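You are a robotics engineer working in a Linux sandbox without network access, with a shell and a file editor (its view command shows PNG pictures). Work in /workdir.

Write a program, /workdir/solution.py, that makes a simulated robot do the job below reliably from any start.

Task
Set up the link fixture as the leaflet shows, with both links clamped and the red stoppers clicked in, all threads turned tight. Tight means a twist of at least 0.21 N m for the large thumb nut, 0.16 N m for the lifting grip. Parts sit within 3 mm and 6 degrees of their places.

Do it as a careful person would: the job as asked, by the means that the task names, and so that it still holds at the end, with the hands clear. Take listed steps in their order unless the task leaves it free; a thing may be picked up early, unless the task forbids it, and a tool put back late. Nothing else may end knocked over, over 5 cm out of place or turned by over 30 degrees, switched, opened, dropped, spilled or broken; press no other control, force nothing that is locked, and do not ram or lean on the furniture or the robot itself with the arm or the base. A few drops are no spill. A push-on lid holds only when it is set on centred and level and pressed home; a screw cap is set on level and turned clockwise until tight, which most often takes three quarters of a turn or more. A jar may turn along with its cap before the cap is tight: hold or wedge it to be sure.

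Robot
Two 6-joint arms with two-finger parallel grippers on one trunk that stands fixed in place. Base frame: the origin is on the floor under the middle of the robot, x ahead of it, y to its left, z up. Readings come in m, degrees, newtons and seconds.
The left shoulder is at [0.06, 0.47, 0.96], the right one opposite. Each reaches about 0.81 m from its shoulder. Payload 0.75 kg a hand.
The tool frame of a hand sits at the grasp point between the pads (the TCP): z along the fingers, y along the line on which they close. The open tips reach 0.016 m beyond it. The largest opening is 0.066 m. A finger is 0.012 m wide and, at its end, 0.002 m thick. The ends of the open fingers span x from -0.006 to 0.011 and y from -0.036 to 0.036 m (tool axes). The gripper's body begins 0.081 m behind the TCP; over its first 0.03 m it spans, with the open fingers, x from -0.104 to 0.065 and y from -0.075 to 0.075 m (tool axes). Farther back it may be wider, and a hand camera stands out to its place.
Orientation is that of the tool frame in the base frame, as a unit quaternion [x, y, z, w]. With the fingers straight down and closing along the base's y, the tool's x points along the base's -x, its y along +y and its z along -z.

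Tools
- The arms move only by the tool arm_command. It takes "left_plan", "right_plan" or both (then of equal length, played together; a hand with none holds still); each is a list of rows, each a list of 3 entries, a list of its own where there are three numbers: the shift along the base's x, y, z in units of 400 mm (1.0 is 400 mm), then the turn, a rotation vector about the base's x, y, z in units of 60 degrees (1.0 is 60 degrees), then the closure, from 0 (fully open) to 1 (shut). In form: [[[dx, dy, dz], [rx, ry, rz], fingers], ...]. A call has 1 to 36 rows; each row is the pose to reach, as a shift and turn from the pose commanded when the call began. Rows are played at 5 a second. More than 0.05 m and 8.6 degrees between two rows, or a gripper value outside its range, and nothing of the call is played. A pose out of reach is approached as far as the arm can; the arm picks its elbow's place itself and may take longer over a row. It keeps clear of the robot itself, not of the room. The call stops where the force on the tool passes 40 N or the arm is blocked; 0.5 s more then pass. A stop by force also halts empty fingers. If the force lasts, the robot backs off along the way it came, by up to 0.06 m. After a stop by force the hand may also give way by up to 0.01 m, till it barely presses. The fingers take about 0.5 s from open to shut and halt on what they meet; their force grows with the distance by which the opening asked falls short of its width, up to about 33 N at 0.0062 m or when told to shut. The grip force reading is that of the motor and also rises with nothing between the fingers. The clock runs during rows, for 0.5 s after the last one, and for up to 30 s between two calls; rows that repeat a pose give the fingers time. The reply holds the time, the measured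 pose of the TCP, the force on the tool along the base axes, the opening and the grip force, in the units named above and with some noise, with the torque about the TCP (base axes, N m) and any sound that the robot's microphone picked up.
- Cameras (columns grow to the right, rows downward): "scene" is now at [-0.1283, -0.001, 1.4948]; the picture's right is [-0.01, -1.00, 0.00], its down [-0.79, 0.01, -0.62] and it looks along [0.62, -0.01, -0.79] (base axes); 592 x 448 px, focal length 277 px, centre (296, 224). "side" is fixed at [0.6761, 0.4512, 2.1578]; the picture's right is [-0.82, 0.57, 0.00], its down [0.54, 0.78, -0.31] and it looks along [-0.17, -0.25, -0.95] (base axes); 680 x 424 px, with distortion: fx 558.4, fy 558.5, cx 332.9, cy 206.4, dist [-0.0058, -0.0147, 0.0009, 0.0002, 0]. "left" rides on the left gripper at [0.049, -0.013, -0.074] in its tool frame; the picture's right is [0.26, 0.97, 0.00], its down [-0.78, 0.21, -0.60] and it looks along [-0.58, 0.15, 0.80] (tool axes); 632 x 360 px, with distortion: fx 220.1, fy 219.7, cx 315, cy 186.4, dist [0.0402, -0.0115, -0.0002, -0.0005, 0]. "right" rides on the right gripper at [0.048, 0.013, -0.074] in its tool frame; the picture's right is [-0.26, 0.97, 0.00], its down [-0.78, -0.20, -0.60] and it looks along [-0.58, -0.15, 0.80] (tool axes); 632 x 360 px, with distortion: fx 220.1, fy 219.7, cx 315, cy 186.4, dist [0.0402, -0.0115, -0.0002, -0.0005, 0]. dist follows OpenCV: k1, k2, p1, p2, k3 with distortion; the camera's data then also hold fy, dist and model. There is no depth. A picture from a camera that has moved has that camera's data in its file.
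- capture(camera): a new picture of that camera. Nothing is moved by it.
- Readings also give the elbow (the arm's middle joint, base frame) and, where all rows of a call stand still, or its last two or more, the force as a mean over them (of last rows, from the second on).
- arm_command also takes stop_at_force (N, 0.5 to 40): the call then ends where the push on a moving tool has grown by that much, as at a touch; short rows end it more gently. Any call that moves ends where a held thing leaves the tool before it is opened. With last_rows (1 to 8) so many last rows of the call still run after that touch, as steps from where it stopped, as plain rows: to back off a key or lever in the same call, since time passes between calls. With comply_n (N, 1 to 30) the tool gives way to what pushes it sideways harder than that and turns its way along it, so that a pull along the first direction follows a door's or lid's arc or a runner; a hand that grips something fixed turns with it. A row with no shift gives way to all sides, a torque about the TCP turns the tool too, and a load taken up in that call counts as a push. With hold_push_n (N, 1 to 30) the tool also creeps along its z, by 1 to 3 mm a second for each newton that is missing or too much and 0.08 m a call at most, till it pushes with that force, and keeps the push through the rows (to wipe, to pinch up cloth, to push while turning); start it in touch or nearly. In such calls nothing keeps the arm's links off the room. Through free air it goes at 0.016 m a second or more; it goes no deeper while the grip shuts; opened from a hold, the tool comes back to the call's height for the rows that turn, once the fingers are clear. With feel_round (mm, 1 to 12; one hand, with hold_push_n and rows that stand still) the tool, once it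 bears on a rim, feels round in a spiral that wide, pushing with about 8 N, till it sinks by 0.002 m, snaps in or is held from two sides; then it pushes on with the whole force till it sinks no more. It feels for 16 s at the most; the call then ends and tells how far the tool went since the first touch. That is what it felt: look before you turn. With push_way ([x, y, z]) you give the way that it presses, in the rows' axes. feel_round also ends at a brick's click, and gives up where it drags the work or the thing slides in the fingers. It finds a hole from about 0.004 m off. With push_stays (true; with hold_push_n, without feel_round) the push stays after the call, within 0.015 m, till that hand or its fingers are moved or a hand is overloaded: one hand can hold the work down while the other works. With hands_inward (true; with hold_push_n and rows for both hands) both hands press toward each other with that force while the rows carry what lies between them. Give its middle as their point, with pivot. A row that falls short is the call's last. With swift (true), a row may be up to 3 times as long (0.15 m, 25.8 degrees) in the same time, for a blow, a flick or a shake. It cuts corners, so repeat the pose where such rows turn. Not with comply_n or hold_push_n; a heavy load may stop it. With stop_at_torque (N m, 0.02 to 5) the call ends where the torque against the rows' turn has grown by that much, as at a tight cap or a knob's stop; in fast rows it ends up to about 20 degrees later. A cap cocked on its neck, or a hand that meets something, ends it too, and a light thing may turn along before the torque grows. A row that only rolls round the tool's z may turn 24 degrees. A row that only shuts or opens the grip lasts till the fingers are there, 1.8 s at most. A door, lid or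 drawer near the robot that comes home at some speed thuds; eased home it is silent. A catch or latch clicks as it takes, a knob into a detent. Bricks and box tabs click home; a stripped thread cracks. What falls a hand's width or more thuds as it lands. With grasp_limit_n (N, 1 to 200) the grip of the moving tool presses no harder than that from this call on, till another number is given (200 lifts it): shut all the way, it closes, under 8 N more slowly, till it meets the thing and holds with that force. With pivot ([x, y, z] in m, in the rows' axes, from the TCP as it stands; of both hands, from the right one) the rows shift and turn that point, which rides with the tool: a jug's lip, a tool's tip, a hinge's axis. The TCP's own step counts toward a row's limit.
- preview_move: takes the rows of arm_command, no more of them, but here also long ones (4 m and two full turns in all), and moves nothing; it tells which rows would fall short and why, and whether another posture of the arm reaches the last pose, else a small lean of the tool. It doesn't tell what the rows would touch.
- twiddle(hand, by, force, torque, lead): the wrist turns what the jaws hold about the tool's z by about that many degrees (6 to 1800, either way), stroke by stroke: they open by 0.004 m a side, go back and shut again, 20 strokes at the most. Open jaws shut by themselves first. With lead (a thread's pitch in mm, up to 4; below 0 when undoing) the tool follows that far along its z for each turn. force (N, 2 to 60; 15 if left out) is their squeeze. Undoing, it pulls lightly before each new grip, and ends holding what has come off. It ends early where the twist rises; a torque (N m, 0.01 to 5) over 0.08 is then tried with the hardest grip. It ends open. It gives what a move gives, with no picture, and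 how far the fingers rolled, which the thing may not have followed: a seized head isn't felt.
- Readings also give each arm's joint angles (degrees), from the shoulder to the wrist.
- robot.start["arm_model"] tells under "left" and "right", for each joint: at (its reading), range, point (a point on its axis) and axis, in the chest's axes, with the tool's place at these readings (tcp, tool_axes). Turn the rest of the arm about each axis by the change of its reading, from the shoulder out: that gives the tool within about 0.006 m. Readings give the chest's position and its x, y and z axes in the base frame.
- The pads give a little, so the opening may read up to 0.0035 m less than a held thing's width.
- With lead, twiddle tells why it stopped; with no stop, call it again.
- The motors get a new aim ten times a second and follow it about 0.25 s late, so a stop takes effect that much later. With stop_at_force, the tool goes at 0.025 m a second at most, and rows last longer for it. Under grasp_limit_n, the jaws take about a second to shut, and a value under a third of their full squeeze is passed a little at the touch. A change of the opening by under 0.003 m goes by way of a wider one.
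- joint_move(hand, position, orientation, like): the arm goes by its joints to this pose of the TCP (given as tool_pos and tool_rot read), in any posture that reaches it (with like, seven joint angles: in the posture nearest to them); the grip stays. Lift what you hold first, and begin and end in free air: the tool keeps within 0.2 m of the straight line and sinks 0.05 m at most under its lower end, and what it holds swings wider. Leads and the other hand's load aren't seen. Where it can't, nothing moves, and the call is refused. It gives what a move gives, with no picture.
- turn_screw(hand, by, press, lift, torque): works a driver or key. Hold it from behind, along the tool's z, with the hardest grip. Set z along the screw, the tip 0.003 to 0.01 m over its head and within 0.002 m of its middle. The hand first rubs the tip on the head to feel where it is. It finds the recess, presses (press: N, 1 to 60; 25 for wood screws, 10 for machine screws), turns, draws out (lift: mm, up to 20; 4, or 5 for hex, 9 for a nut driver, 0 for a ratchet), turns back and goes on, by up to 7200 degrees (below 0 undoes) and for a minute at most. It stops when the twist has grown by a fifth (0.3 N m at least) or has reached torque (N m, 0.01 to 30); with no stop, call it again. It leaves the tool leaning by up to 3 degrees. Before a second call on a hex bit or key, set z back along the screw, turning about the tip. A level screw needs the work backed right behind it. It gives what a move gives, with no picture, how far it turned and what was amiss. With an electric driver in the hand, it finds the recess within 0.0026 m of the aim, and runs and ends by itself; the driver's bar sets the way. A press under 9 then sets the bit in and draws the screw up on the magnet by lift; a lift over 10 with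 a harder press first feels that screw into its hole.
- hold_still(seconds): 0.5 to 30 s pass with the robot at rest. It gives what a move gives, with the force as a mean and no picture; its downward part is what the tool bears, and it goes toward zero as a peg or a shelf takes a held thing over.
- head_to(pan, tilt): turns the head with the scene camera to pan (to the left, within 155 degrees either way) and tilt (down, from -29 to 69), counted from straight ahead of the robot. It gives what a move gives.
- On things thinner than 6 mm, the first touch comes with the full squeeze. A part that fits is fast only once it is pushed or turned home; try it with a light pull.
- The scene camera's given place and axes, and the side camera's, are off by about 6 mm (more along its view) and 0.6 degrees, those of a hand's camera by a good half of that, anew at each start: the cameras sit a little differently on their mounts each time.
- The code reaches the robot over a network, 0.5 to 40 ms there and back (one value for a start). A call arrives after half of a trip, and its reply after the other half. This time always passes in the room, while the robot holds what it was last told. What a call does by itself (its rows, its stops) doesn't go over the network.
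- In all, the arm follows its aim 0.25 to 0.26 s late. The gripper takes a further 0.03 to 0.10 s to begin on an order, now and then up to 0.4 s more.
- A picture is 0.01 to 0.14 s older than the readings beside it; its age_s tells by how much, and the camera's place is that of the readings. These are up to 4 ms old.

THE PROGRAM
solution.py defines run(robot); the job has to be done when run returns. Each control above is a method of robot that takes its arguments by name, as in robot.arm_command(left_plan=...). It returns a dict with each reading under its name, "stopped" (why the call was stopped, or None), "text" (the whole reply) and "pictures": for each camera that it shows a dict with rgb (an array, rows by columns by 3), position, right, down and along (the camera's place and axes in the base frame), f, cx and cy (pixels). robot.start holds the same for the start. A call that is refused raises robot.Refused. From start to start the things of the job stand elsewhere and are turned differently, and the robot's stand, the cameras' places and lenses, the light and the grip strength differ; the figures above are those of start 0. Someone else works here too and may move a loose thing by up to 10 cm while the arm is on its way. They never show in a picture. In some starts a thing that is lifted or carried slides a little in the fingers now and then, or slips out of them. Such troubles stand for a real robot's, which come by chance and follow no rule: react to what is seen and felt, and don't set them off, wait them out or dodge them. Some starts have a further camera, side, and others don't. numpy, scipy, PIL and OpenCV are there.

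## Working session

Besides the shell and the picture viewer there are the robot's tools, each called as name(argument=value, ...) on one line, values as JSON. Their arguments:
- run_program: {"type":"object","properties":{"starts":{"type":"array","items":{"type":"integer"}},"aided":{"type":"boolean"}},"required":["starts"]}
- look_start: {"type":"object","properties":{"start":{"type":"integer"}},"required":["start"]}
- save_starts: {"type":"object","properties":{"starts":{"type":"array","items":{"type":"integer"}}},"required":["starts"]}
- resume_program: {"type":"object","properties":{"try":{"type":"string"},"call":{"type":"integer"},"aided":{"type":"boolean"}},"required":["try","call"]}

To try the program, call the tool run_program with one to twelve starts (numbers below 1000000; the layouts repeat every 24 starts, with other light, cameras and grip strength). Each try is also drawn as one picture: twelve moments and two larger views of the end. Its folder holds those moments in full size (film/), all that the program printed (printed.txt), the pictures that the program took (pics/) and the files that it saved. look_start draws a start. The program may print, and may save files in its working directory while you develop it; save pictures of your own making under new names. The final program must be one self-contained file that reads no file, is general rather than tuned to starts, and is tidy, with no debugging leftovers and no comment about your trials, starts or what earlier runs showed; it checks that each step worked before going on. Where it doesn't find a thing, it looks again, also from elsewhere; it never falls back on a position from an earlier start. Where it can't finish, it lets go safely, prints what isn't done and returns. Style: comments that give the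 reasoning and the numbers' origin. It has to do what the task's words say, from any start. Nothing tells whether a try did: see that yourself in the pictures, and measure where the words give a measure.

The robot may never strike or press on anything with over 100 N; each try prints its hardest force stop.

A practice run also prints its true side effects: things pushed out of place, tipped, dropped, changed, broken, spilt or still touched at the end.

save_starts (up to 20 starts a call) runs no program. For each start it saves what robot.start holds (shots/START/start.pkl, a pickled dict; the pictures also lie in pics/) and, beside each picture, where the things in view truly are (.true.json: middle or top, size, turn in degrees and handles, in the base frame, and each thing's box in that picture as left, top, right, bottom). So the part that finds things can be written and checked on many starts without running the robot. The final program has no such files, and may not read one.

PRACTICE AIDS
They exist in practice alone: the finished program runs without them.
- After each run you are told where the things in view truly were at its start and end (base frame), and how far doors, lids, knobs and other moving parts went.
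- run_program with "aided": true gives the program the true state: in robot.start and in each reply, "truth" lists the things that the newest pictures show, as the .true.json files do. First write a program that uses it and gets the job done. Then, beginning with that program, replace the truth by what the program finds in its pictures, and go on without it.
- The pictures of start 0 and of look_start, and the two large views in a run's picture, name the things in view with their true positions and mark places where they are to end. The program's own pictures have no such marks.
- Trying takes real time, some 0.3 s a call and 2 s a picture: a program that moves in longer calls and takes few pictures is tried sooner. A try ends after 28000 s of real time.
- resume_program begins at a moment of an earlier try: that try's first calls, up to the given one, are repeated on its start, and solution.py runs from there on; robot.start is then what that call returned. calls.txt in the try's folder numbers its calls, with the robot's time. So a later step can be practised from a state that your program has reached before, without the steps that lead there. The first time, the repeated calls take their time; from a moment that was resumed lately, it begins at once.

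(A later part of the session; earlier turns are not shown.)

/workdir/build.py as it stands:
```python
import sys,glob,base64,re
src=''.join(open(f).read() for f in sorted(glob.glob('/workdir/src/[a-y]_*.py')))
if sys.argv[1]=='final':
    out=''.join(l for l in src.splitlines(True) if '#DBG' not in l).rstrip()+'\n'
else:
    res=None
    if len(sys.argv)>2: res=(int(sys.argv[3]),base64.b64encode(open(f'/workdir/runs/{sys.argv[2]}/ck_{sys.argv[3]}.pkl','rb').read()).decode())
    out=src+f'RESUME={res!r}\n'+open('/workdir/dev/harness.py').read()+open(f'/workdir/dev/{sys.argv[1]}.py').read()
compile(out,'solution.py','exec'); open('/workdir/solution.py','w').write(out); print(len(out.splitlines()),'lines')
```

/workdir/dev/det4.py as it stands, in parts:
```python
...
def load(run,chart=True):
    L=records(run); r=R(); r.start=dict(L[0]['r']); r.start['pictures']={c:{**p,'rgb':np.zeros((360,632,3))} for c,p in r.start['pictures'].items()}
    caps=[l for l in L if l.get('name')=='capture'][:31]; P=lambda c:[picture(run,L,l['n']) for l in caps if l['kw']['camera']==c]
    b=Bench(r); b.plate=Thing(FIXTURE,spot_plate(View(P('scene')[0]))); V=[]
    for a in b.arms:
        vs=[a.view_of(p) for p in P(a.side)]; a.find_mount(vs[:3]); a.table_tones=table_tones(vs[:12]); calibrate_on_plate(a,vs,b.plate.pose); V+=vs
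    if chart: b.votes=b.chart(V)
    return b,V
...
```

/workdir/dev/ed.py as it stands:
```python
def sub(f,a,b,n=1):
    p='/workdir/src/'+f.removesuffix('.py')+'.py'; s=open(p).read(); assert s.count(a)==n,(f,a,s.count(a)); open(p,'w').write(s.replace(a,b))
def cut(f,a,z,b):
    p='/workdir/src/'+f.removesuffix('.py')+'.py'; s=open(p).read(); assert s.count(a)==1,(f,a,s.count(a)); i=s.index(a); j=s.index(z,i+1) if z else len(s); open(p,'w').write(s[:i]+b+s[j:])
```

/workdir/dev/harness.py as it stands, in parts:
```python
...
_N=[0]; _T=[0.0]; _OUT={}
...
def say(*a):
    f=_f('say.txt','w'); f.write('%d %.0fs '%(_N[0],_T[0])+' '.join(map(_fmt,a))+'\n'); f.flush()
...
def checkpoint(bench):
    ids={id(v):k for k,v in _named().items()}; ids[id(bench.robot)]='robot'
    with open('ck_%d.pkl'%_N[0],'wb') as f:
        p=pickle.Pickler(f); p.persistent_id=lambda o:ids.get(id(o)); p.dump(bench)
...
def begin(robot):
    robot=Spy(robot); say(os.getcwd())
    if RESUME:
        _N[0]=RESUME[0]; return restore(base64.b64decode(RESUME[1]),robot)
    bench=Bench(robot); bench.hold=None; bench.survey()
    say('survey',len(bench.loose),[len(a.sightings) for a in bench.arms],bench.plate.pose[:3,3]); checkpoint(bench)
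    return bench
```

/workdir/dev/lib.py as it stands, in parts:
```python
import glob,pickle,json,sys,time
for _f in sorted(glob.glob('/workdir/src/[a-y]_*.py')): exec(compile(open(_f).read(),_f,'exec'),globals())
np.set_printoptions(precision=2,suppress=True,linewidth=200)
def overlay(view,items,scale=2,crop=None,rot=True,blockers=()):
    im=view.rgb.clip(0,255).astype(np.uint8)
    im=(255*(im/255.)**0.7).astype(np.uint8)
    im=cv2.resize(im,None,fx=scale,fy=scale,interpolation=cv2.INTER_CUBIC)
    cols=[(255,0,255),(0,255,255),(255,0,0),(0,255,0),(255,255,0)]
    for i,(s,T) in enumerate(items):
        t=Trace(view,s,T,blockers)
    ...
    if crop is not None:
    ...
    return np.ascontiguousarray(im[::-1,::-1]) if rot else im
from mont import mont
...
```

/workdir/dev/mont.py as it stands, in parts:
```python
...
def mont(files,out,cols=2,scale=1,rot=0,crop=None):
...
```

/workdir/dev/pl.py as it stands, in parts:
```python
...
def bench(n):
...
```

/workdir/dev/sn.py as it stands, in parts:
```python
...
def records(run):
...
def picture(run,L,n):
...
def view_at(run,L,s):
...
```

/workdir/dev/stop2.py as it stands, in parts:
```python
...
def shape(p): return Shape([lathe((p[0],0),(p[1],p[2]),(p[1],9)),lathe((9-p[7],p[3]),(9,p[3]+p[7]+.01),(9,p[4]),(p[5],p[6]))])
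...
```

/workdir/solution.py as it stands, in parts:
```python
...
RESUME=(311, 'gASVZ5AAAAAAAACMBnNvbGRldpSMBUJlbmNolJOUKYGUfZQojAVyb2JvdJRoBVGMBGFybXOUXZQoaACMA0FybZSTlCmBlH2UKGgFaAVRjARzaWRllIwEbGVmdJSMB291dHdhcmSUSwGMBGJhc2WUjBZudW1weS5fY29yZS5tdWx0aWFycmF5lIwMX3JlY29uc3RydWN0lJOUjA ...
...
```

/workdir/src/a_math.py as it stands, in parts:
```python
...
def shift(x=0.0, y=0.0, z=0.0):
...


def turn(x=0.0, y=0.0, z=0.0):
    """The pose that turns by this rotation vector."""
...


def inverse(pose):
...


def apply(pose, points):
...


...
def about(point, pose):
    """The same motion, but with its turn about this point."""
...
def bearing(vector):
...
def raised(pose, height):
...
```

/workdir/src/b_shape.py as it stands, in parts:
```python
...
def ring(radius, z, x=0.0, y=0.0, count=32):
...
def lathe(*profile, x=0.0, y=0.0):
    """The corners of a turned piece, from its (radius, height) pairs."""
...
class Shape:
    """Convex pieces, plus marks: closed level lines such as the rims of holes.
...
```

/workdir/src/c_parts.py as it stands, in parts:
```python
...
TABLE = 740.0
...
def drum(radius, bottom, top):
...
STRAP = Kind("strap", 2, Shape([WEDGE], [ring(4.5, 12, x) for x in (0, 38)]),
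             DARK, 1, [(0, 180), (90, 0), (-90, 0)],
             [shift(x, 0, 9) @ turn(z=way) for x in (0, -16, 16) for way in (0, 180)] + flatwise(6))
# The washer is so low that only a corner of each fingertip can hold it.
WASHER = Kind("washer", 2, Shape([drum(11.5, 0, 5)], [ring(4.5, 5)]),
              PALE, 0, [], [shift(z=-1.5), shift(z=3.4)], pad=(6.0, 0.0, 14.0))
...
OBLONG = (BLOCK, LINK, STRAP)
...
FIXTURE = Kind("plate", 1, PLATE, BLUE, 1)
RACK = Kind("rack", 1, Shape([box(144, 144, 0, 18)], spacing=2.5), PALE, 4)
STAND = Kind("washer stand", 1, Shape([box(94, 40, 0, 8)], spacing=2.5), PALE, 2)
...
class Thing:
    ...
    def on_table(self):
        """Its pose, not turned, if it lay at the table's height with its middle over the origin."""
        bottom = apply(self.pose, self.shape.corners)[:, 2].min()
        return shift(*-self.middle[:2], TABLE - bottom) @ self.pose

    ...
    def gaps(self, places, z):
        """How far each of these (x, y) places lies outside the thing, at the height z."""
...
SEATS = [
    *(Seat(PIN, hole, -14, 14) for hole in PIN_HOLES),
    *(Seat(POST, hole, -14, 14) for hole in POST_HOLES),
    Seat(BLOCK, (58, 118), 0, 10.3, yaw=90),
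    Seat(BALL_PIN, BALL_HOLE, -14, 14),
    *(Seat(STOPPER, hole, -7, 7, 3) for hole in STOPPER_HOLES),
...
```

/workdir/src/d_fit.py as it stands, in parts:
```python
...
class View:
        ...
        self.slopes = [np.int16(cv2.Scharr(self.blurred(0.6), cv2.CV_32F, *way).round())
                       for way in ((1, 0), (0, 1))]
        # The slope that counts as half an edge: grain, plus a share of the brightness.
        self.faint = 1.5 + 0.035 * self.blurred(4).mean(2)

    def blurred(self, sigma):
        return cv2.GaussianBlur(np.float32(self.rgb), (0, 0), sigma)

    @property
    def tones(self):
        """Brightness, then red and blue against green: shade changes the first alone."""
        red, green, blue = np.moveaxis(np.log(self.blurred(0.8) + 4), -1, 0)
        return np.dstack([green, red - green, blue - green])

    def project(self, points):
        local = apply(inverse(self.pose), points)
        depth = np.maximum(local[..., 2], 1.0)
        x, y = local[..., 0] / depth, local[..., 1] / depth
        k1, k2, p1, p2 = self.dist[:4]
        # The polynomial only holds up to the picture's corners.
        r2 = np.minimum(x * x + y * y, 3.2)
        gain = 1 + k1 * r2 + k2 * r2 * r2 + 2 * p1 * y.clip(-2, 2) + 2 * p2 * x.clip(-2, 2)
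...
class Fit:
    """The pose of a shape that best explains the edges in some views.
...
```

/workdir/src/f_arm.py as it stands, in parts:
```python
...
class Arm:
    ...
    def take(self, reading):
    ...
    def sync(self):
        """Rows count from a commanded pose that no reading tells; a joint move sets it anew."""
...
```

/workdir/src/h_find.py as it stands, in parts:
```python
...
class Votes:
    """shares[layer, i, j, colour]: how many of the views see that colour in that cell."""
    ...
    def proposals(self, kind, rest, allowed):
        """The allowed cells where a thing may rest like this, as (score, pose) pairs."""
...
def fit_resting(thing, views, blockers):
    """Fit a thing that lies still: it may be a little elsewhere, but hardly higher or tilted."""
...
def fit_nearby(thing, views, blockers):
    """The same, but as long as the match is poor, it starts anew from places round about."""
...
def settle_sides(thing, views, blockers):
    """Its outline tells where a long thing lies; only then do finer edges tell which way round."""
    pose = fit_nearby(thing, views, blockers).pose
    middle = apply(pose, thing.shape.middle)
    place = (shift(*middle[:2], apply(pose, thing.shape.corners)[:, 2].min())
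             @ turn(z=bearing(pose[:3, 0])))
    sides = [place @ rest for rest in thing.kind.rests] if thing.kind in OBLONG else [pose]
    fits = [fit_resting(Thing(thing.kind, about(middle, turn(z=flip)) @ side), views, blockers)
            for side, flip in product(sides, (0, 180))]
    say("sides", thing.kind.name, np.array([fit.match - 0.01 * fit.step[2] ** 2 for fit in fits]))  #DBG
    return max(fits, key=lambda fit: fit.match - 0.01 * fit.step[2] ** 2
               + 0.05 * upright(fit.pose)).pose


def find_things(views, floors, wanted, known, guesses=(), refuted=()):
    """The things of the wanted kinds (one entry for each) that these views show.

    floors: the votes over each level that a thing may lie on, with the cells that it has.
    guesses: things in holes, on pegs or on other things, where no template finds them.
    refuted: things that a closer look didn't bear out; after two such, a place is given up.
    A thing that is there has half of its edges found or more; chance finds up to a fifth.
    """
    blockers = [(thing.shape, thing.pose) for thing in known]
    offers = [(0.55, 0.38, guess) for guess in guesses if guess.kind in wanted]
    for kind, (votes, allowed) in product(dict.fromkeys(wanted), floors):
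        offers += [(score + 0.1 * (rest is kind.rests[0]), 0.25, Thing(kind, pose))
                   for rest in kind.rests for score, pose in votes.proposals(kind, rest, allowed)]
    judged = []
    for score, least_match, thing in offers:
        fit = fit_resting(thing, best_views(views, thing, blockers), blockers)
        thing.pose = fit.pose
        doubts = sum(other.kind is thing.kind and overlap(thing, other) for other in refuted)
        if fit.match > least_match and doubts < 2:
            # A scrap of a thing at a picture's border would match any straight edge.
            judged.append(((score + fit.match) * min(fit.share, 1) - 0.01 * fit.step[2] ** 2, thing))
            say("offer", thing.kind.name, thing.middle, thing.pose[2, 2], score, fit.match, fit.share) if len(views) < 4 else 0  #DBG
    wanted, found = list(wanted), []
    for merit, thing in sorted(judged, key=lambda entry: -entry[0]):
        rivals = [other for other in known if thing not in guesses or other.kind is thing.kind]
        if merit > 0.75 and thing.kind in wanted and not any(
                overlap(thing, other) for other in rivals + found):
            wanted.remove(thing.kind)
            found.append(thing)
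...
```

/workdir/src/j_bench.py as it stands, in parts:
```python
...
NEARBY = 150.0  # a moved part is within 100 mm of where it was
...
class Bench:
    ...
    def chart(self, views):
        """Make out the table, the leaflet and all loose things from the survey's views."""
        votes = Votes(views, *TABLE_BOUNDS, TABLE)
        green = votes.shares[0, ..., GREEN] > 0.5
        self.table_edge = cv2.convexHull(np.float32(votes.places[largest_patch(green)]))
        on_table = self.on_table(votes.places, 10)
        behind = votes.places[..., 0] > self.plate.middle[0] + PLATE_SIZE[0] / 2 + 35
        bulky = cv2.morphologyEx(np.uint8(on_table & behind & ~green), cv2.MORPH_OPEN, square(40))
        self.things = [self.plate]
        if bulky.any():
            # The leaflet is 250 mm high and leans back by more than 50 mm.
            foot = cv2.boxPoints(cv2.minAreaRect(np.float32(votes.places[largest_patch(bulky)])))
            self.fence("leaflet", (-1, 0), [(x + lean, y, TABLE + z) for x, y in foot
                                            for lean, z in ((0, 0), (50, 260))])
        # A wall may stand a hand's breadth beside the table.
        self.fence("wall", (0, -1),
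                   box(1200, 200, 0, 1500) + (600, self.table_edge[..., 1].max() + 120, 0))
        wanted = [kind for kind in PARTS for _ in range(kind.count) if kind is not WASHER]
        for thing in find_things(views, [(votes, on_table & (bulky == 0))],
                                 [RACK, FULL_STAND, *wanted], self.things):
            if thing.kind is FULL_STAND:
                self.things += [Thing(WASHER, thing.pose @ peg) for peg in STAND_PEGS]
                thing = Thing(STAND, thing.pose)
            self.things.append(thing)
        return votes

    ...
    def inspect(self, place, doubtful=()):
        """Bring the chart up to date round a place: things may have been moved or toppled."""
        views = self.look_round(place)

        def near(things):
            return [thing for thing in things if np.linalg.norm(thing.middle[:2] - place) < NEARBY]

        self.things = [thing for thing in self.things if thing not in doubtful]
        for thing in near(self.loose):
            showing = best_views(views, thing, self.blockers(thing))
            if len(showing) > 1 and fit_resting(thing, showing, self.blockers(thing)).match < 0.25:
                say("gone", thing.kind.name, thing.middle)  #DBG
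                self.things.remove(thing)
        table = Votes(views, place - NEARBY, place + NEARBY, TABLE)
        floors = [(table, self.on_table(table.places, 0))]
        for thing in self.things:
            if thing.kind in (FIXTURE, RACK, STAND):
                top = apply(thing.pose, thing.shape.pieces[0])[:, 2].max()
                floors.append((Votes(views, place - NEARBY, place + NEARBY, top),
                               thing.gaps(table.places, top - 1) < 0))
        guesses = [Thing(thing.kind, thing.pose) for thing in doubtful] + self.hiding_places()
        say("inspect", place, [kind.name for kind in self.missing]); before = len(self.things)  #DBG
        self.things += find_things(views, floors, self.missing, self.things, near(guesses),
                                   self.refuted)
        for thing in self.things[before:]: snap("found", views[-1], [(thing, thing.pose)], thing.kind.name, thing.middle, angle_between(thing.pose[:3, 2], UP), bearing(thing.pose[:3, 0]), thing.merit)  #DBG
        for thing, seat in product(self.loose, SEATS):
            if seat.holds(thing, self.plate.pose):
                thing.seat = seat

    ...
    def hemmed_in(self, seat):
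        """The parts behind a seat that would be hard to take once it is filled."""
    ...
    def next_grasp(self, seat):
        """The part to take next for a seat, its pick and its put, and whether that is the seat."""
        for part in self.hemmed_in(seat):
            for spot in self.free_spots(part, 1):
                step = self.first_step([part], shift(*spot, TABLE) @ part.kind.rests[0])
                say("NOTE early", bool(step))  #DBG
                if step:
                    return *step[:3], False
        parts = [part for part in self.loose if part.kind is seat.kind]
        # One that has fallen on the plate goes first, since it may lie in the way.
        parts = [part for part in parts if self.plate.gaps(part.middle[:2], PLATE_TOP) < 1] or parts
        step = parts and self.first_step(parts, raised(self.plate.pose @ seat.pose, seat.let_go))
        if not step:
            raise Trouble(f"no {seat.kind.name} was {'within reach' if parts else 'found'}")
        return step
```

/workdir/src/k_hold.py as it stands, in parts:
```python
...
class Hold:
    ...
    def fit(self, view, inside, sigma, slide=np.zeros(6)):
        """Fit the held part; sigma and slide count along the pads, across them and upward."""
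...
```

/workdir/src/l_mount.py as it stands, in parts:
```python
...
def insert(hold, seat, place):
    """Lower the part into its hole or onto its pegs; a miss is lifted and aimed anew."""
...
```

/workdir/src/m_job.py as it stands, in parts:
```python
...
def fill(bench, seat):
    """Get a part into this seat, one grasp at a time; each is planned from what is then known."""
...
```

View /workdir/pics/a.png

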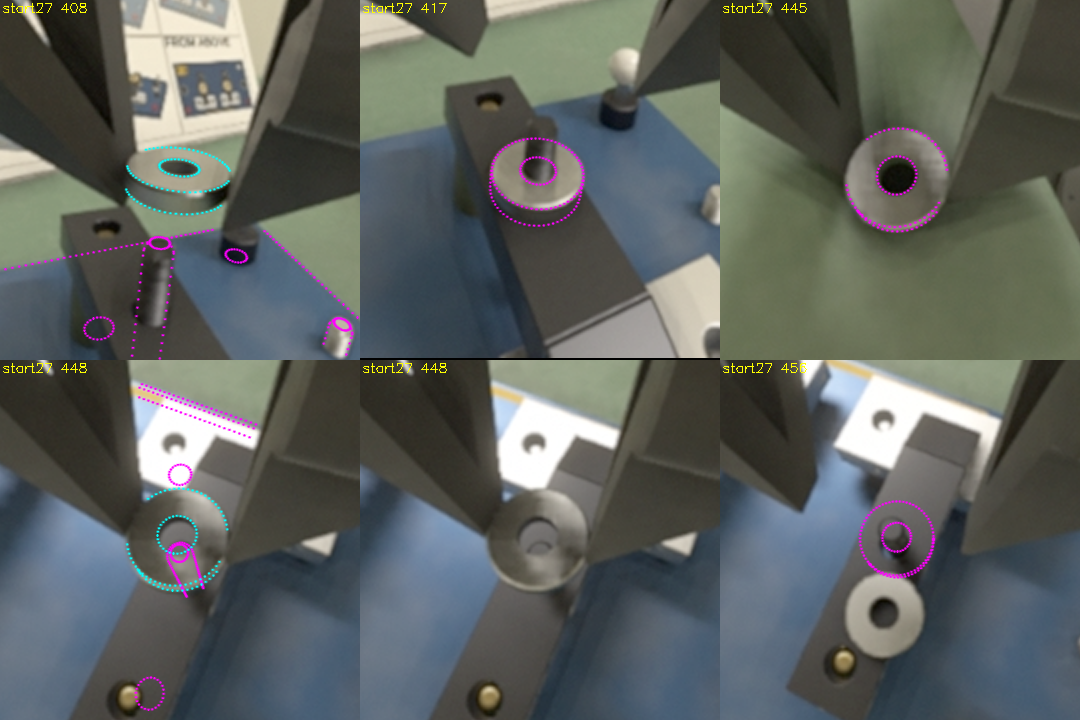

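```bash
cd /workdir/dev; export OMP_NUM_THREADS=1; cat > /tmp/q.py <<'E'
import sys; sys.path.insert(0,'/workdir/dev')
from sn import *
L=records(sys.argv[1]); side=sys.argv[2]
for l in L:
    if 'r' in l and int(sys.argv[3])<=l['n']<=int(sys.argv[4]):
        r=l['r']; print(l['n'],l['name'][:7],np.round(np.array(r[side+'_tool_pos'])*1000,1),r[side+'_force'],r[side+'_finger_gap'],r[side+'_joint angles'],r.get('heard'))
E
python /tmp/q.py 023_start27 left 439 455; echo; python /tmp/q.py 023_start27 left 408 416; grep -h -A8 -i washer ../shots/0/*scene*.true.json ../shots/0/pics/*scene*.true.json 2>/dev/null | tr -d ' \n' | cut -c1-400
```

```text
{"time_s":0.0,"things":[{"name":"locatingpin","centre":[0.348,0.277,0.758],"size":[0.018,0.018,0.037],"yaw":-37.0,"tilt":0,"foot_top_z":[0.74,0.777],"box":[207,246,213,254]},{"name":"locatingpin","centre":[0.63,0.438,0.758],"size":[0.018,0.018,0.037],"yaw":-116.0,"tilt":0,"foot_top_z":[0.74,0.777],"box":[178,184,184,192]},{"name":"locatingpin","centre":[0.441,0.415,0.758],"size":[0.018,0.018,0.037Traceback (most recent call last):
  File "/tmp/q.py", line 6, in <module>
    r=l['r']; print(l['n'],l['name'][:7],np.round(np.array(r[side+'_tool_pos'])*1000,1),r[side+'_force'],r[side+'_finger_gap'],r[side+'_joint angles'],r.get('heard'))
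                                                           ~^^^^^^^^^^^^^^^^^^
KeyError: 'left_tool_pos'
Traceback (most recent call last):
  File "/tmp/q.py", line 6, in <module>
    r=l['r']; print(l['n'],l['name'][:7],np.round(np.array(r[side+'_tool_pos'])*1000,1),r[side+'_force'],r[side+'_finger_gap'],r[side+'_joint angles'],r.get('heard'))
                                                           ~^^^^^^^^^^^^^^^^^^
KeyError: 'left_tool_pos'
```

```bash
cd /workdir; cat > /tmp/w.py <<'E'
import glob,re,sys
for f in sorted(glob.glob('/workdir/runs/02[0-9]_*/say.txt')):
    cur=None
    for l in open(f):
        w=l.split(' ',2)
        if len(w)<3: continue
        t=w[2].strip()
        if t.startswith('=='):
            if cur: print(f.split('/')[3][-7:],cur)
            cur=None
            if 'washer' in t:
                m=re.findall(r"\('(.)\w+', ([-\d.]+)\)",t); cur=''.join(a+b[:-2]+' ' for a,b in m)+'z'+t.split()[-1][:-1]
        elif cur is not None:
            v=re.findall(r'-?\d*\.\d+',t)
            if t.startswith('refit'): cur+=' r'+v[-1]
            elif t.startswith('miss'): last=(v[2],v[-1])
            elif t.startswith('closed'): cur+=' | m%s f%s c%s |'%(*last,v[-1])
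            elif t.split()[0] in('probe','wiggled','lowered'): cur+=' '+t[0]+v[0][:-1]
            elif t.startswith('seated'): cur+=' S'+v[0]+' '+v[3]
            elif t.startswith(('TROUBLE','SLID','NOTE')): cur+=' '+t[:10]
E
python /tmp/w.py | cut -c1-170
```

```text
start26 r25 z758.1 r-.02 r-1.8 | m-.47 f1.20 c.13 | p-2.3 w-2.7 p-1.9 w-2.5 p-2.2 w-7.0 l9.6 S0.62 .80
start26 r47 z758.3 r-.27 r1.9 | m.86 f1.60 c.02 | p-0.4 p-0.3 p-1.3 w-8.2 l8.1 S0.81 .15
start28 r20 z757.8 r-1.2 r-1.0 | m1.2 f1.10 c1.1 | p-2.0 w-4.0 l12.4 w9.0 S0.67 .72
start28 r35 z757.7 r-1.6 r1.8 | m1.6 f1.90 c.16 | p-2.0 w-6.2 l13.2 w9.8 S0.87 .26
start33 r25 z758.5 r.64 r-1.9 | m-.24 f1.40 c.05 | p-2.5 w-6.4 l9.6 S0.89 -.24
start33 l35 z758.4 r-1.4 r1.0 | m.77 f0.80 c-.52 | p-2.3 w-4.1 l11.3 S0.82 -.12
start36 r30 z758.9 r-.77 r-.41 | m1.1 f0.80 c.36 | p-1.6 w-5.9 l11.7 S0.73 .59
start36 r15 l15 z758.7 r-.48 r-1.3 | m-2.0 f2.10 c-1.8 | r-1.5
start36 l-10 z741.0 r-2.1 r-1.0 NOTE again r.26 NOTE again r-.30 NOTE again TROUBLE th
start36 l15 z742.0 r-2.0 r1.5 | m.43 f0.80 c-.01 | p-5.2 l8.1 S0.91 -.24
start38 r25 z758.1 r-.75 r-.95 | m-1.0 f1.60 c-.94 | p-3.3 w-8.3 l9.1 S0.91 .03
start38 r42 z758.0 r-1.6 r2.7 | m.65 f0.70 c-.14 | p-5.2 l10.8 S0.85 -.08
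start40 r25 z758.7 r-.47 r-1.8 | m-1.0 f2.20 c-.33 | p-5.7 l7.4 S0.90 -.22
start40 r45 z758.7 r-1.7 r1.5 | m.73 f1.50 c.07 | p-3.7 l9.8 S0.85 -.12
start44 r20 z758.4 r-.01 r-1.7 | m-1.3 f1.80 c-1.2 | p-2.3 w-2.5 p-2.7 w-9.0 l8.5 S0.93 -.25
start44 r40 z758.4 r-.13 r.59 | m-.37 f1.60 c.51 | p-1.6 w-3.5 l12.4 w6.9 S0.91 -.20
start24 r25 z758.6 r-.72 r.01 | m.50 f1.90 c-.34 | p-2.3 w-7.0 l9.7 S0.89 .07
start24 r45 z758.7 r-.89 r1.2 | m.86 f1.40 c.23 | p-5.3 l8.2 S0.82 -.19
start39 r25 z758.6 r-.83 r-1.3 | m-1.1 f2.00 c-.84 | p-2.3 w-2.3 p-2.3 w-5.3 l12.0 w8.4 S0.90 .03
start39 r45 z758.1 r-1.2 r1.5 | m-.34 f1.20 c-1.5 | p-0.9 w-9.4 l8.7 S0.89 -.15
start41 r20 z758.2 r-.17 r-1.4 | m1.5 f1.90 c.58 | p-2.1 w-2.3 p-2.6 w-9.1 l8.9 S0.89 .03
start41 r42 z758.4 r.11 r.43 | m.60 f1.20 c.70 | p-1.7 w-6.2 l10.6 S0.80 -.09
start42 r15 z758.4 r.04 r-2.3 NOTE again r-.11 | m.39 f1.80 c.14 | p-3.6 l10.3 S0.65 .65
start42 r35 z758.4 r-1.1 r.35 | m.16 f1.60 c-.24 | p-1.4 w-2.0 p-1.7 w-5.2 l12.3 w6.2 S0.84 .04
start55 r42 z758.1 r.26 r-.21 | m.71 f2.30 c.49 | p-1.1 w-2.8 p-1.2 w-4.1 l14.4 w11.0 S0.75 .45
start55 r15 l15 z757.7 r.16 r-.75 | m-1.2 f1.10 c-.76 | SLID 0.57  r-.48
start55 l15 z742.0 r-1.3 r-.15 | m1.7 f0.40 c1.0 | p-5.5 l7.9 S0.90 -.07
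start61 r25 z758.2 r-.81 r-.05 | m-2.2 f0.60 c-2.6 | p-5.8 l8.1 S0.87 .41
start61 r42 z758.1 r-1.6 r2.2 | m-2.2 f1.00 c-2.3 | p-8.0 l8.7 S0.83 -.17
start27 l35 z758.3 r-1.2 r.36 | m-1.7 f1.30 c-2.0 | p-0.9 w-4.3 l13.6 w11.8 S0.87 .51
start27 r15 l15 z758.2 r.59 r-2.0 | m-.32 f1.50 c-.41 | r-1.7
start27 l-10 z740.8 r-2.5 r-.51 NOTE again r.36 | m2.5 f12.60 c2.7 | p-4.4 l14.2 w11.3 S0.28 2.1 TROUBLE th
start27 r15 l15 z749.6 r.14 TROUBLE th
```

```bash
cd /workdir; python - <<'E'
import json,glob
s={}
for f in glob.glob('shots/*/*.true.json')+glob.glob('shots/*/pics/*.true.json'):
    for t in json.load(open(f))['things']: s.setdefault(t['name'],set()).add(tuple(t.get('size',())))
for k,v in s.items(): print(k,list(v)[:3])
E
sed -i "s/    if 'r' in l and/    if 'r' in l and side+'_tool_pos' in l['r'] and/" /tmp/q.py;  cd dev; python /tmp/q.py 023_start27 left 439 455; echo; python /tmp/q.py 023_start27 left 408 416; cd ..; for k in 18.00 20.00 17.80 25.00 36.40 24.00 23.00 30.00; do echo -n "$k: "; grep -h " closed [0-9.]* $k" runs/02*/say.txt | awk '{s+=$4;n++} END{print s/n,n}'; done
```

```text
locating pin [(0.018, 0.018, 0.037)]
heel post [(0.02, 0.02, 0.051)]
datum ball pin [(0.018, 0.018, 0.051)]
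setting block [(0.04, 0.025, 0.025)]
milled link [(0.08, 0.036, 0.016)]
fixture strap [(0.024, 0.102, 0.012)]
thick washer [(0.023, 0.023, 0.005)]
chip stopper [(0.018, 0.018, 0.019)]
large thumb nut [(0.03, 0.03, 0.016)]
440 arm_com [353.2  -0.  756.4] [1.5, -1.5, 13.4] 0.0292 [63.2, 61.5, 0.0, 48.5, -14.7, 77.0, -60.2] None
441 arm_com [352.5  -2.1 761.6] [-0.3, -1.6, 0.8] 0.0288 [63.1, 61.9, 0.0, 46.5, -14.0, 79.1, -59.3] None
443 arm_com [352.6  -0.7 756.2] [-0.5, -3.7, 12.6] 0.0276 [63.1, 61.9, 0.0, 47.7, -14.2, 77.7, -58.9] None
444 arm_com [352.8  -0.8 756.2] [1.5, -4.3, 10.1] 0.0218 [63.1, 61.8, 0.0, 47.7, -14.2, 77.6, -59.0] None
446 arm_com [352.8  -0.5 786.8] [-0.9, 0.5, -2.7] 0.0218 [63.2, 59.8, 0.0, 45.8, -14.4, 82.4, -59.6] None
447 arm_com [545.7 123.9 858.1] [0.4, -0.4, 1.3] 0.0218 [39.8, 54.3, 0.0, 42.4, -13.3, 78.2, -128.8] None
449 arm_com [544.9 124.6 846.8] [1.2, -1.4, 0.6] 0.0218 [39.8, 54.5, 0.0, 44.0, -13.3, 76.4, -128.5] None
450 arm_com [545.1 124.9 838.5] [0.2, -0.5, 7.5] 0.0218 [39.7, 54.7, 0.0, 45.4, -13.4, 74.7, -128.4] None
451 arm_com [546.8 124.3 837. ] [0.8, -1.7, 9.6] 0.0219 [39.7, 54.7, 0.0, 45.7, -13.5, 73.8, -128.1] None
452 arm_com [547.9 123.5 834.2] [4.3, -4.3, 9.9] 0.0218 [39.7, 55.2, 0.0, 45.3, -13.6, 73.7, -128.0] None
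453 arm_com [548.6 122.8 834.3] [1.8, -0.8, 0.5] 0.0218 [39.9, 55.2, 0.0, 45.4, -14.2, 73.3, -127.6] None
454 arm_com [548.6 122.5 834.3] [-1.0, 1.6, 0.9] 0.0365 [40.0, 55.3, 0.0, 45.3, -14.4, 73.3, -127.5] None
455 arm_com [547.9 123.3 863.9] [-0.1, -0.4, -2.3] 0.0365 [40.3, 53.3, 0.0, 43.6, -15.2, 76.9, -127.9] None

409 arm_com [542.6  18.  833.5] [1.6, -0.9, 1.6] 0.022 [44.6, 51.4, 0.0, 57.8, -7.6, 38.9, 5.9] None
410 arm_com [543.5  17.8 828. ] [-1.8, 1.4, 6.1] 0.022 [44.5, 51.7, 0.0, 58.5, -7.8, 37.3, 6.0] None
411 arm_com [543.4  18.7 824.7] [-1.3, 0.6, 4.3] 0.0216 [44.5, 51.9, 0.0, 58.7, -8.0, 36.9, 6.4] None
412 arm_com [544.5  17.5 822.6] [1.0, -0.9, 4.7] 0.0216 [44.5, 52.3, 0.0, 58.7, -8.0, 36.2, 6.4] None
413 arm_com [544.9  17.2 820.8] [1.3, 0.4, 5.9] 0.0216 [44.5, 52.5, 0.0, 58.5, -8.1, 36.1, 6.6] None
414 arm_com [544.8  17.2 821.2] [-1.1, 1.8, 1.2] 0.0216 [44.4, 52.7, 0.0, 57.8, -7.5, 37.0, 5.9] None
415 arm_com [545.   17.4 821.1] [-3.6, 3.4, 0.6] 0.0367 [44.4, 52.7, 0.0, 57.8, -7.5, 37.0, 5.7] None
416 arm_com [543.9  17.8 849.9] [0.6, 1.1, -2.4] 0.0367 [44.4, 50.7, 0.0, 55.6, -6.6, 42.3, 4.8] None
18.00: 16.5505 93
20.00: 18.8385 39
17.80: 16.5611 36
25.00: 24.5455 11
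36.40: 35.4182 44
24.00: 23.585 60
23.00: 21.6 31
30.00: 28.4645 76
```

```bash
cd /workdir; rm -f pics/a.png; export OMP_NUM_THREADS=1; cd dev; python sn.py 34 6 023_start27:445-,445,405-,405,417-,425-
```

```text
(no output)
```

View /workdir/pics/a.png

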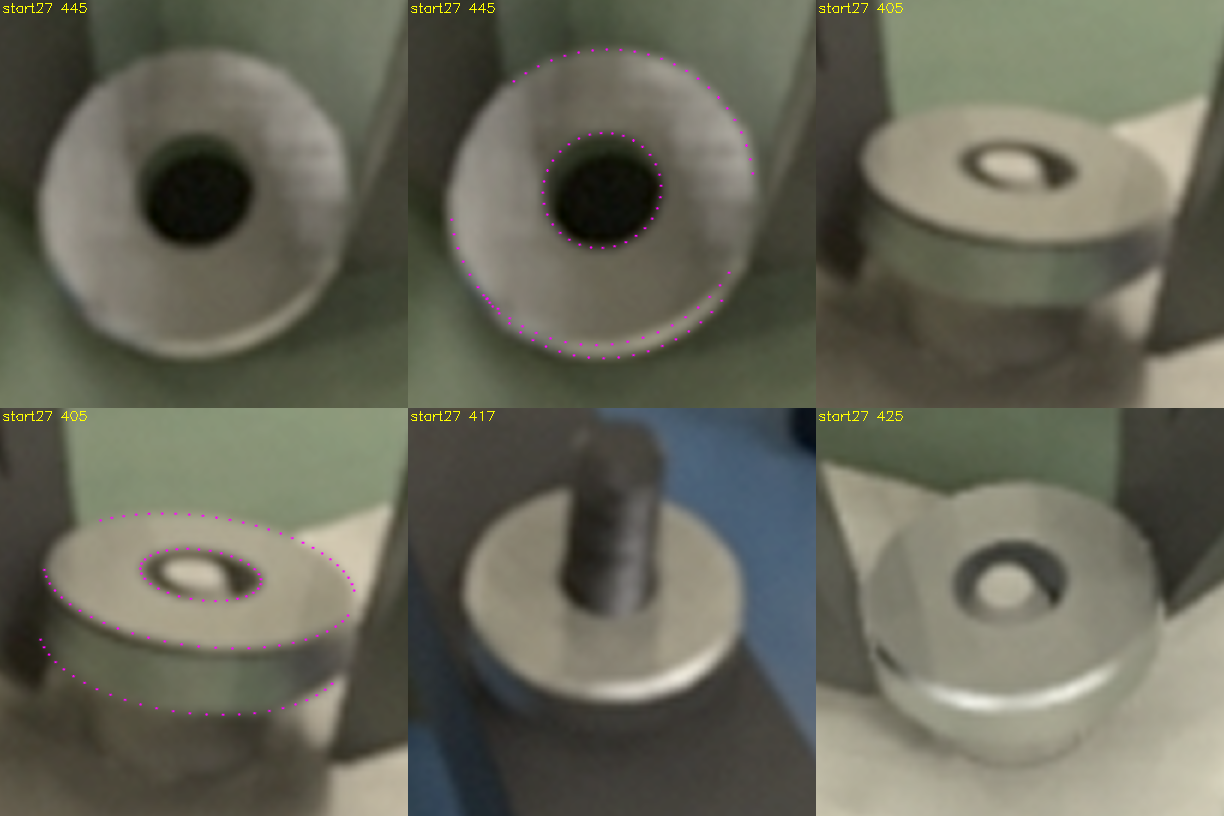

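```bash
cd /workdir/dev; export OMP_NUM_THREADS=1; cat > wsh.py <<'E'
from sn import *
cases=[]
for d in sorted(glob.glob('/workdir/runs/02[123]_*')):
    run=d.split('/')[-1]; L=records(run); S=[l for l in L if 'snap' in l]
    for a,s in zip(S,S[1:]):
        if s['items'][-1][0]!='washer': continue
        p=s['items'][-1][1]
        if s['snap']=='seated' and not (run=='023_start27' and s['n']==456):
            plate=a['items'][0][1]; q=p.copy(); q=shift(z=40-(inverse(plate)@p)[2,3])@p
            cases.append(('seat',view_at(run,L,s),q))
        elif s['snap']=='refit' and (run,s['n']) in (('023_start27',442),):
            cases.append(('over',view_at(run,L,s),raised(p,3.7)))
print(len(cases))
for R,c,h in [(11.5,0,4.5),(11.5,0,4.3),(11.5,.4,4.3),(11.5,.6,4.3),(11.5,.8,4.3),(11.5,.6,4.4),(11.5,.6,4.2),(11.25,0,4.3),(11.1,0,4.3)]:
    sh=Shape([lathe((R-c,0),(R,c),(R,5-c),(R-c,5)) if c else drum(R,0,5)],[ring(h,5)])
    out={'seat':[],'over':[]}
    for tag,v,p in cases:
        f=Fit(sh,[v],p,shift(*p[:3,3]),(5,5,5,.4,.4,1),reaches=(3,2,1.4,1,.8,.8,.8)); out[tag].append((f.step[2],f.match))
    a=np.array(out['seat']); print(R,c,h,'seat z %.2f sd %.2f match %.2f'%(np.median(a[:,0]),a[:,0].std(),a[:,1].mean()),np.round(out['over'],2))
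E
python wsh.py
```

```text
28
11.5 0 4.5 seat z 0.18 sd 0.64 match 0.61 [[-4.15  0.79]]
11.5 0 4.3 seat z 0.24 sd 0.51 match 0.62 [[-3.71  0.78]]
11.5 0.4 4.3 seat z -0.29 sd 1.48 match 0.66 [[-2.99  0.9 ]]
11.5 0.6 4.3 seat z 0.45 sd 1.74 match 0.66 [[-2.6  0.9]]
11.5 0.8 4.3 seat z 0.96 sd 1.97 match 0.65 [[-2.23  0.89]]
11.5 0.6 4.4 seat z 0.43 sd 1.80 match 0.66 [[-2.75  0.9 ]]
11.5 0.6 4.2 seat z 0.46 sd 1.74 match 0.65 [[-2.47  0.87]]
11.25 0 4.3 seat z 2.18 sd 0.77 match 0.61 [[-1.76  0.8 ]]
11.1 0 4.3 seat z 3.45 sd 0.97 match 0.61 [[-0.61  0.8 ]]
```

```bash
cd /workdir; python - <<'E'
import sys; sys.path.insert(0,'/workdir/dev')
from ed import *
sub('c_parts','Shape([drum(11.5, 0, 5)], [ring(4.5, 5)])','Shape([drum(11.5, 0, 5)], [ring(4.3, 5)])')
sub('c_parts','''    @property
    def on_edge(self):''','''    @property
    def bottom(self):
        return apply(self.pose, self.shape.corners)[:, 2].min()

    @property
    def on_edge(self):''')
sub('c_parts','''        bottom = apply(self.pose, self.shape.corners)[:, 2].min()
        return shift(*-self.middle[:2], TABLE - bottom) @ self.pose''','''        return shift(*-self.middle[:2], TABLE - self.bottom) @ self.pose''')
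sub('j_bench','''whether that is the seat."""
        for part in self.hemmed_in(seat):''','''whether that is the seat."""
        for part in self.loose:  # a fit may have sunk it into the table, out of the fingers' reach
            part.pose = raised(part.pose, max(0, TABLE - part.bottom))
        for part in self.hemmed_in(seat):''')
sub('j_bench','''        floors = [(table, self.on_table(table.places, 0))]
        for thing in self.things:
            if thing.kind in (FIXTURE, RACK, STAND):
                top = apply(thing.pose, thing.shape.pieces[0])[:, 2].max()
                floors.append((Votes(views, place - NEARBY, place + NEARBY, top),
                               thing.gaps(table.places, top - 1) < 0))''','''        floors = [(table, self.on_table(table.places, 6), GREEN)]
        for thing in self.things:
            if thing.kind in (FIXTURE, RACK, STAND) or (thing.seat and thing.kind in OBLONG):
                top = apply(thing.pose, thing.shape.pieces[0])[:, 2].max()
                floors.append((Votes(views, place - NEARBY, place + NEARBY, top),
                               thing.gaps(table.places, top - 1) < 0, thing.kind.colour))''')
sub('j_bench','[(votes, on_table & (bulky == 0))]','[(votes, on_table & (bulky == 0), GREEN)]')
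sub('h_find','''    floors: the votes over each level that a thing may lie on, with the cells that it has.''','''    floors: the votes over each level that a thing may lie on, with its cells and its colour.''')
sub('h_find','''    for kind, (votes, allowed) in product(dict.fromkeys(wanted), floors):
        offers += [(score + 0.1 * (rest is kind.rests[0]), 0.25, Thing(kind, pose))
                   for rest in kind.rests for score, pose in votes.proposals(kind, rest, allowed)]''','''    for kind, (votes, allowed, colour) in product(dict.fromkeys(wanted), floors):
        for rest in kind.rests if kind.colour != colour else ():
            offers += [(score + 0.1 * (rest is kind.rests[0]), 0.25, Thing(kind, pose))
                       for score, pose in votes.proposals(kind, rest, allowed)]''')
sub('h_find','''    pose = fit_nearby(thing, views, blockers).pose
    middle = apply(pose, thing.shape.middle)
    place = (shift(*middle[:2], apply(pose, thing.shape.corners)[:, 2].min())
             @ turn(z=bearing(pose[:3, 0])))
    sides = [place @ rest for rest in thing.kind.rests] if thing.kind in OBLONG else [pose]
    fits = [fit_resting(Thing(thing.kind, about(middle, turn(z=flip)) @ side), views, blockers)
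            for side, flip in product(sides, (0, 180))]''','''    kind, thing = thing.kind, Thing(thing.kind, fit_nearby(thing, views, blockers).pose)
    place = shift(*thing.middle[:2], thing.bottom) @ turn(z=bearing(thing.pose[:3, 0]))
    sides = [place @ rest for rest in kind.rests] if kind in OBLONG else [thing.pose]
    fits = [fit_resting(Thing(kind, about(thing.middle, turn(z=flip)) @ side), views, blockers)
            for side, flip in product(sides, (0, 180))]''')
sub('h_find','''            judged.append(((score + fit.match) * min(fit.share, 1) - 0.01 * fit.step[2] ** 2, thing))''','''            merit = (score + fit.match) * min(fit.share, 1) - 0.01 * fit.step[2] ** 2
            judged.append((merit, thing))''')
E
head -3 runs/023_start27/calls.txt | cut -c1-150; wc -l runs/023_start27/calls.txt; ls runs/023_start27/ | grep ck; awk '$1>=311 && $1<=335' runs/022_start27/say.txt | grep -v -E "offer|miss"| cut -c1-140; cat dev/ck.py | head -20
```

```text
1 0.8 s joint_move
2 4.0 s arm_command
3 4.7 s joint_move
545 runs/023_start27/calls.txt
ck_311.pkl
ck_329.pkl
ck_345.pkl
ck_363.pkl
ck_380.pkl
ck_398.pkl
ck_417.pkl
ck_434.pkl
ck_535.pkl
ck_545.pkl
311 525s plate 0.82 [-.25 .48 -.29]
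311 525s seated 0.96 [-1.3 .27 -1.4 -.72 1.1 -.31]
311 525s == strap 10.14 [('right', 15.0), ('left', 47.5)] [473.4 -286.8 747.0]
314 533s refit 0.59 0.58 [1.0 -.06 -1.8]
316 536s refit 0.59 0.61 [.48 .24 -.13]
318 539s closed 23.50 24.00 [.22 .01 -.55]
319 539s held 0.64 [-.32 -.55 .10 .70 -.71 .23] 23.50
321 543s TEXT stopped in row 12 (right hand): the held thing left the tool; the commanded pose is now the measured one ['heard: thud', 'stop
321 543s TROUBLE stopped in row 12 (right hand): the held thing left the tool; the commanded
329 556s inspect [446.6 -140.5] ['strap']
329 556s sides strap [.03 .05 .01 .01 .62 .60 .61 .60]
329 556s found strap [312.9 -53.7 751.6] 85.93 -90.00 [1.2 1.2]
329 556s == strap 10.53 [('right', 25.0), ('left', 45.0)] [610.7 -159.7 746.1]
331 569s refit 0.77 0.78 [.41 -.53 -.57]
333 572s refit 0.75 0.78 [-.14 .18 1.1]
335 575s closed 23.80 24.00 [-.32 -.16 .32]
from sn import *
import lib,io
def load_ck(run,n):
    named={**{'k'+k.name:k for k in PARTS+[FIXTURE,RACK,STAND]},**{'h'+k.name:k.shape for k in PARTS+[FIXTURE,RACK,STAND]},**{'s'+s.name:s for s in SEATS}}
    class U(pickle.Unpickler):
        def persistent_load(s,k): return None if k=='robot' else named[k]
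        def find_class(s,m,n): return getattr(lib,n) if m=='soldev' else super().find_class(m,n)
    return U(open(f'/workdir/runs/{run}/ck_{n}.pkl','rb')).load()
def cks(run): return sorted(int(f.split('_')[-1][:-4]) for f in glob.glob(f'/workdir/runs/{run}/ck_*.pkl'))
def views_in(run,L,bench,n0,n1):
    out=[]
    for l in L:
        if l.get('name')=='capture' and n0<=l['n']<=n1 and l['kw']['camera']!='scene':
            arm=bench.arms[l['kw']['camera']=='right']; prev=[m for m in L if 'name' in m and m['n']<l['n'] and arm.side+'_finger_gap' in m['r']][-1]
            arm.gap=prev['r'][arm.side+'_finger_gap']*1000; out.append(arm.view_of(picture(run,L,l['n'])))
    return out
```

```bash
cd /workdir; cat > dev/exp13.py <<'E'
def run(robot):
    t0=time.time(); bench=begin(robot)
    kind,drop,place={329:(STRAP,(313,-54),(465,-230)),434:(WASHER,(350,0),(547,118))}[RESUME[0]]
    try:
        for arm in bench.arms: arm.take(robot.start)
        if RESUME[0]==434: bench.working=bench.arms[0]; _N[0]=464
        for arm in bench.arms: arm.sync()
        bench.things=[t for t in bench.things if not(t.kind is kind and np.linalg.norm(t.middle[:2]-drop)<20)]
        bench.inspect(np.array(place,float))
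        if kind is STRAP: bench.things.sort(key=lambda t:not t.on_edge); [setattr(t,'seat',SEATS[-1]) for t in bench.loose if t.kind is STRAP and not t.on_edge]
        for seat in SEATS:
            if seat.kind is kind and not any(t.seat is seat for t in bench.things):
                try: fill(bench,seat)
                except Trouble as e: say('GAVEUP',e)
                break
    except Exception: say('CRASH',traceback.format_exc()[-600:])
    checkpoint(bench); say('end wall',time.time()-t0)
E
python build.py exp13 022_start27 329
```

```text
2265 lines
```

resume_program(try="022_start27", call=329)

```text
start 27: the program ran to its end; ended at 1340 s after 378 calls; force stops 0; side effects: none; picture: runs/024_start27/film.png
truly, at the start (base frame, m): locating pin middle [0.389, 0.199, 0.758], turned -53.0 degrees; locating pin middle [0.441, 0.29, 0.758], turned -28.0 degrees; locating pin middle [0.386, 0.1, 0.758], turned 8.0 degrees; locating pin middle [0.429, 0.216, 0.758], turned -122.0 degrees; heel post middle [0.756, 0.317, 0.766], turned 165.0 degrees; heel post middle [0.676, 0.467, 0.766], turned -102.0 degrees; datum ball pin middle [0.422, 0.144, 0.765], turned 49.0 degrees; setting block middle [0.43, -0.007, 0.752], turned 5.0 degrees; milled link middle [0.414, 0.433, 0.748], turned 129.0 degrees; fixture strap middle [0.613, -0.155, 0.746], turned 106.0 degrees; thick washer middle [0.398, -0.137, 0.758], turned -93.0 degrees; milled link middle [0.504, 0.526, 0.748], turned -157.0 degrees; fixture strap middle [0.476, -0.282, 0.746], turned -69.0 degrees; thick washer middle [0.394, -0.192, 0.758], turned -93.0 degrees; chip stopper middle [0.347, 0.268, 0.749], turned -53.0 degrees; chip stopper middle [0.405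, 0.041, 0.749], turned -69.0 degrees
truly, at the end (base frame, m): locating pin middle [0.507, 0.095, 0.767], turned -56.0 degrees; locating pin middle [0.507, -0.009, 0.767], turned -6.0 degrees; locating pin middle [0.507, 0.045, 0.767], turned -124.0 degrees; heel post middle [0.588, 0.018, 0.775], turned 172.0 degrees; heel post middle [0.588, 0.122, 0.775], turned -110.0 degrees; datum ball pin middle [0.608, -0.052, 0.774], turned 37.0 degrees; setting block middle [0.608, 0.188, 0.775], turned 90.0 degrees; milled link middle [0.506, 0.018, 0.783], turned -90.0 degrees; fixture strap middle [0.613, -0.155, 0.746], turned 106.0 degrees; thick washer middle [0.397, -0.137, 0.759], turned -93.0 degrees; milled link middle [0.506, 0.122, 0.783], turned 90.0 degrees; fixture strap middle [0.446, -0.136, 0.765], turned -82.0 degrees; thick washer middle [0.394, -0.192, 0.758], turned -93.0 degrees; chip stopper middle [0.492, 0.197, 0.766], turned -47.0 degrees; chip stopper middle [0.492, -0.057, 0.766], turned -83.0 degrees; large thumb nut middle [0.579, -0.448, 0.748], turned -177.0 degrees
```

```bash
cd /workdir; grep -v -E "^[0-9]+ [0-9]+s (miss|stroke|plate|offer) " runs/024_start27/say.txt | cut -c1-140 | head -70
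```

```text
0 0s /workdir/runs/024_start27
337 573s inspect [465.0 -230.0] ['strap']
395 676s inspect [454.0 -140.0] ['strap']
402 697s inspect [640.0 181.0] ['strap']
402 697s sides strap [.12 .12 .15 .14 .63 .55 .61 .51]
402 697s found strap [501.8 303.7 773.2] 90.32 -90.05 [.94 .94]
402 697s == strap 4.14 [('left', -170.0)] [501.8 303.7 773.2]
404 710s refit 0.38 0.43 [-1.2 8.9 .62]
406 713s refit 0.24 0.18 [-.49 -2.7 4.6]
406 713s TROUBLE the strap isn't where it should be
414 726s inspect [500.5 312.6] ['strap']
471 826s inspect [452.5 -143.0] ['strap']
478 848s inspect [640.0 181.0] ['strap']
478 848s sides strap [.12 .12 .15 .14 .63 .55 .61 .52]
478 848s found strap [501.9 303.6 773.1] 90.27 -90.07 [.95 .93]
478 848s == strap 4.51 [('left', -155.0)] [501.9 303.6 773.1]
480 861s refit 0.33 0.45 [-1.2 7.2 -.83]
482 865s refit 0.25 0.20 [-.43 6.0 3.8]
482 865s TROUBLE the strap isn't where it should be
490 878s inspect [500.6 310.7] ['strap']
547 979s inspect [451.0 -143.0] ['strap']
554 1001s inspect [641.5 182.5] ['strap']
560 1016s inspect [649.0 391.0] ['strap']
566 1031s inspect [703.0 178.0] ['strap']
573 1046s inspect [319.0 -309.5] ['strap']
580 1064s inspect [649.0 299.5] ['strap']
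586 1078s inspect [547.7 65.4] ['strap']
586 1078s sides strap [.25 .26 .28 .32 .44 .39 .33 .43]
586 1078s found strap [468.2 -85.1 772.8] 90.09 12.63 [.77 .73]
586 1078s == strap 3.81 [('right', -165.0)] [468.2 -85.1 772.8]
589 1094s refit 0.30 0.30 [2.0 6.8 -.24]
591 1098s refit 0.10 0.15 [-9.8 -6.9 -.75]
591 1098s TROUBLE the strap isn't where it should be
599 1110s inspect [468.9 -78.2] ['strap']
657 1215s inspect [454.0 -143.0] ['strap']
664 1237s inspect [640.0 181.0] ['strap']
670 1252s inspect [649.0 395.5] ['strap']
676 1266s inspect [703.0 178.0] ['strap']
683 1282s inspect [319.0 -309.5] ['strap']
690 1299s inspect [866.5 229.0] ['strap']
696 1313s inspect [547.7 65.4] ['strap']
696 1313s sides strap [.23 .27 .28 .30 .46 .40 .36 .45]
696 1313s found strap [468.3 -86.9 771.9] 90.06 12.63 [.76 .74]
696 1313s == strap 3.81 [('right', -165.0)] [468.3 -86.9 771.9]
699 1328s refit 0.24 0.28 [.66 8.1 .04]
699 1328s TROUBLE the strap isn't where it should be
707 1340s inspect [468.3 -86.9] ['strap']
707 1340s sides strap [.35 .33 .41 .38 -.31 -.38 -.32 -.32]
707 1340s found strap [496.5 4.5 796.2] 179.63 -90.08 [.79 .78]
707 1340s == strap inf [] [496.5 4.5 796.2]
707 1340s GAVEUP no strap was within reach
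707 1340s end wall 1007.56
```

```bash
cd /workdir/dev; rm -f ../pics/a.png; export OMP_NUM_THREADS=1; cat > raw.py <<'E'
from sn import *
ims=[]
for a in sys.argv[2:]:
    run,ns=a.split(':'); L=records(run)
    for n in ns.split(','):
        im=picture(run,L,int(n))['rgb']; s=float(sys.argv[1]); im=cv2.resize(im,None,fx=s,fy=s,interpolation=cv2.INTER_AREA); cv2.putText(im,f'{run} {n}',(2,12),0,.45,(255,255,0)); ims.append(im)
mont(ims,'/workdir/pics/a.png',cols=max(1,min(len(ims),int(1300//ims[0].shape[1]))))
E
python raw.py 1 024_start27:391,393 022_start27:327,329; awk '$1>=335' ../runs/022_start27/say.txt | grep -E "==|found|TROUBLE|GAVE|inspect"| cut -c1-140 | head -20
```

```text
345 589s == strap 7.60 [('left', 45.0)] [391.0 -38.2 745.1]
364 628s == strap inf [] [312.9 -53.7 751.6]
364 628s GAVEUP no strap was within reach
```

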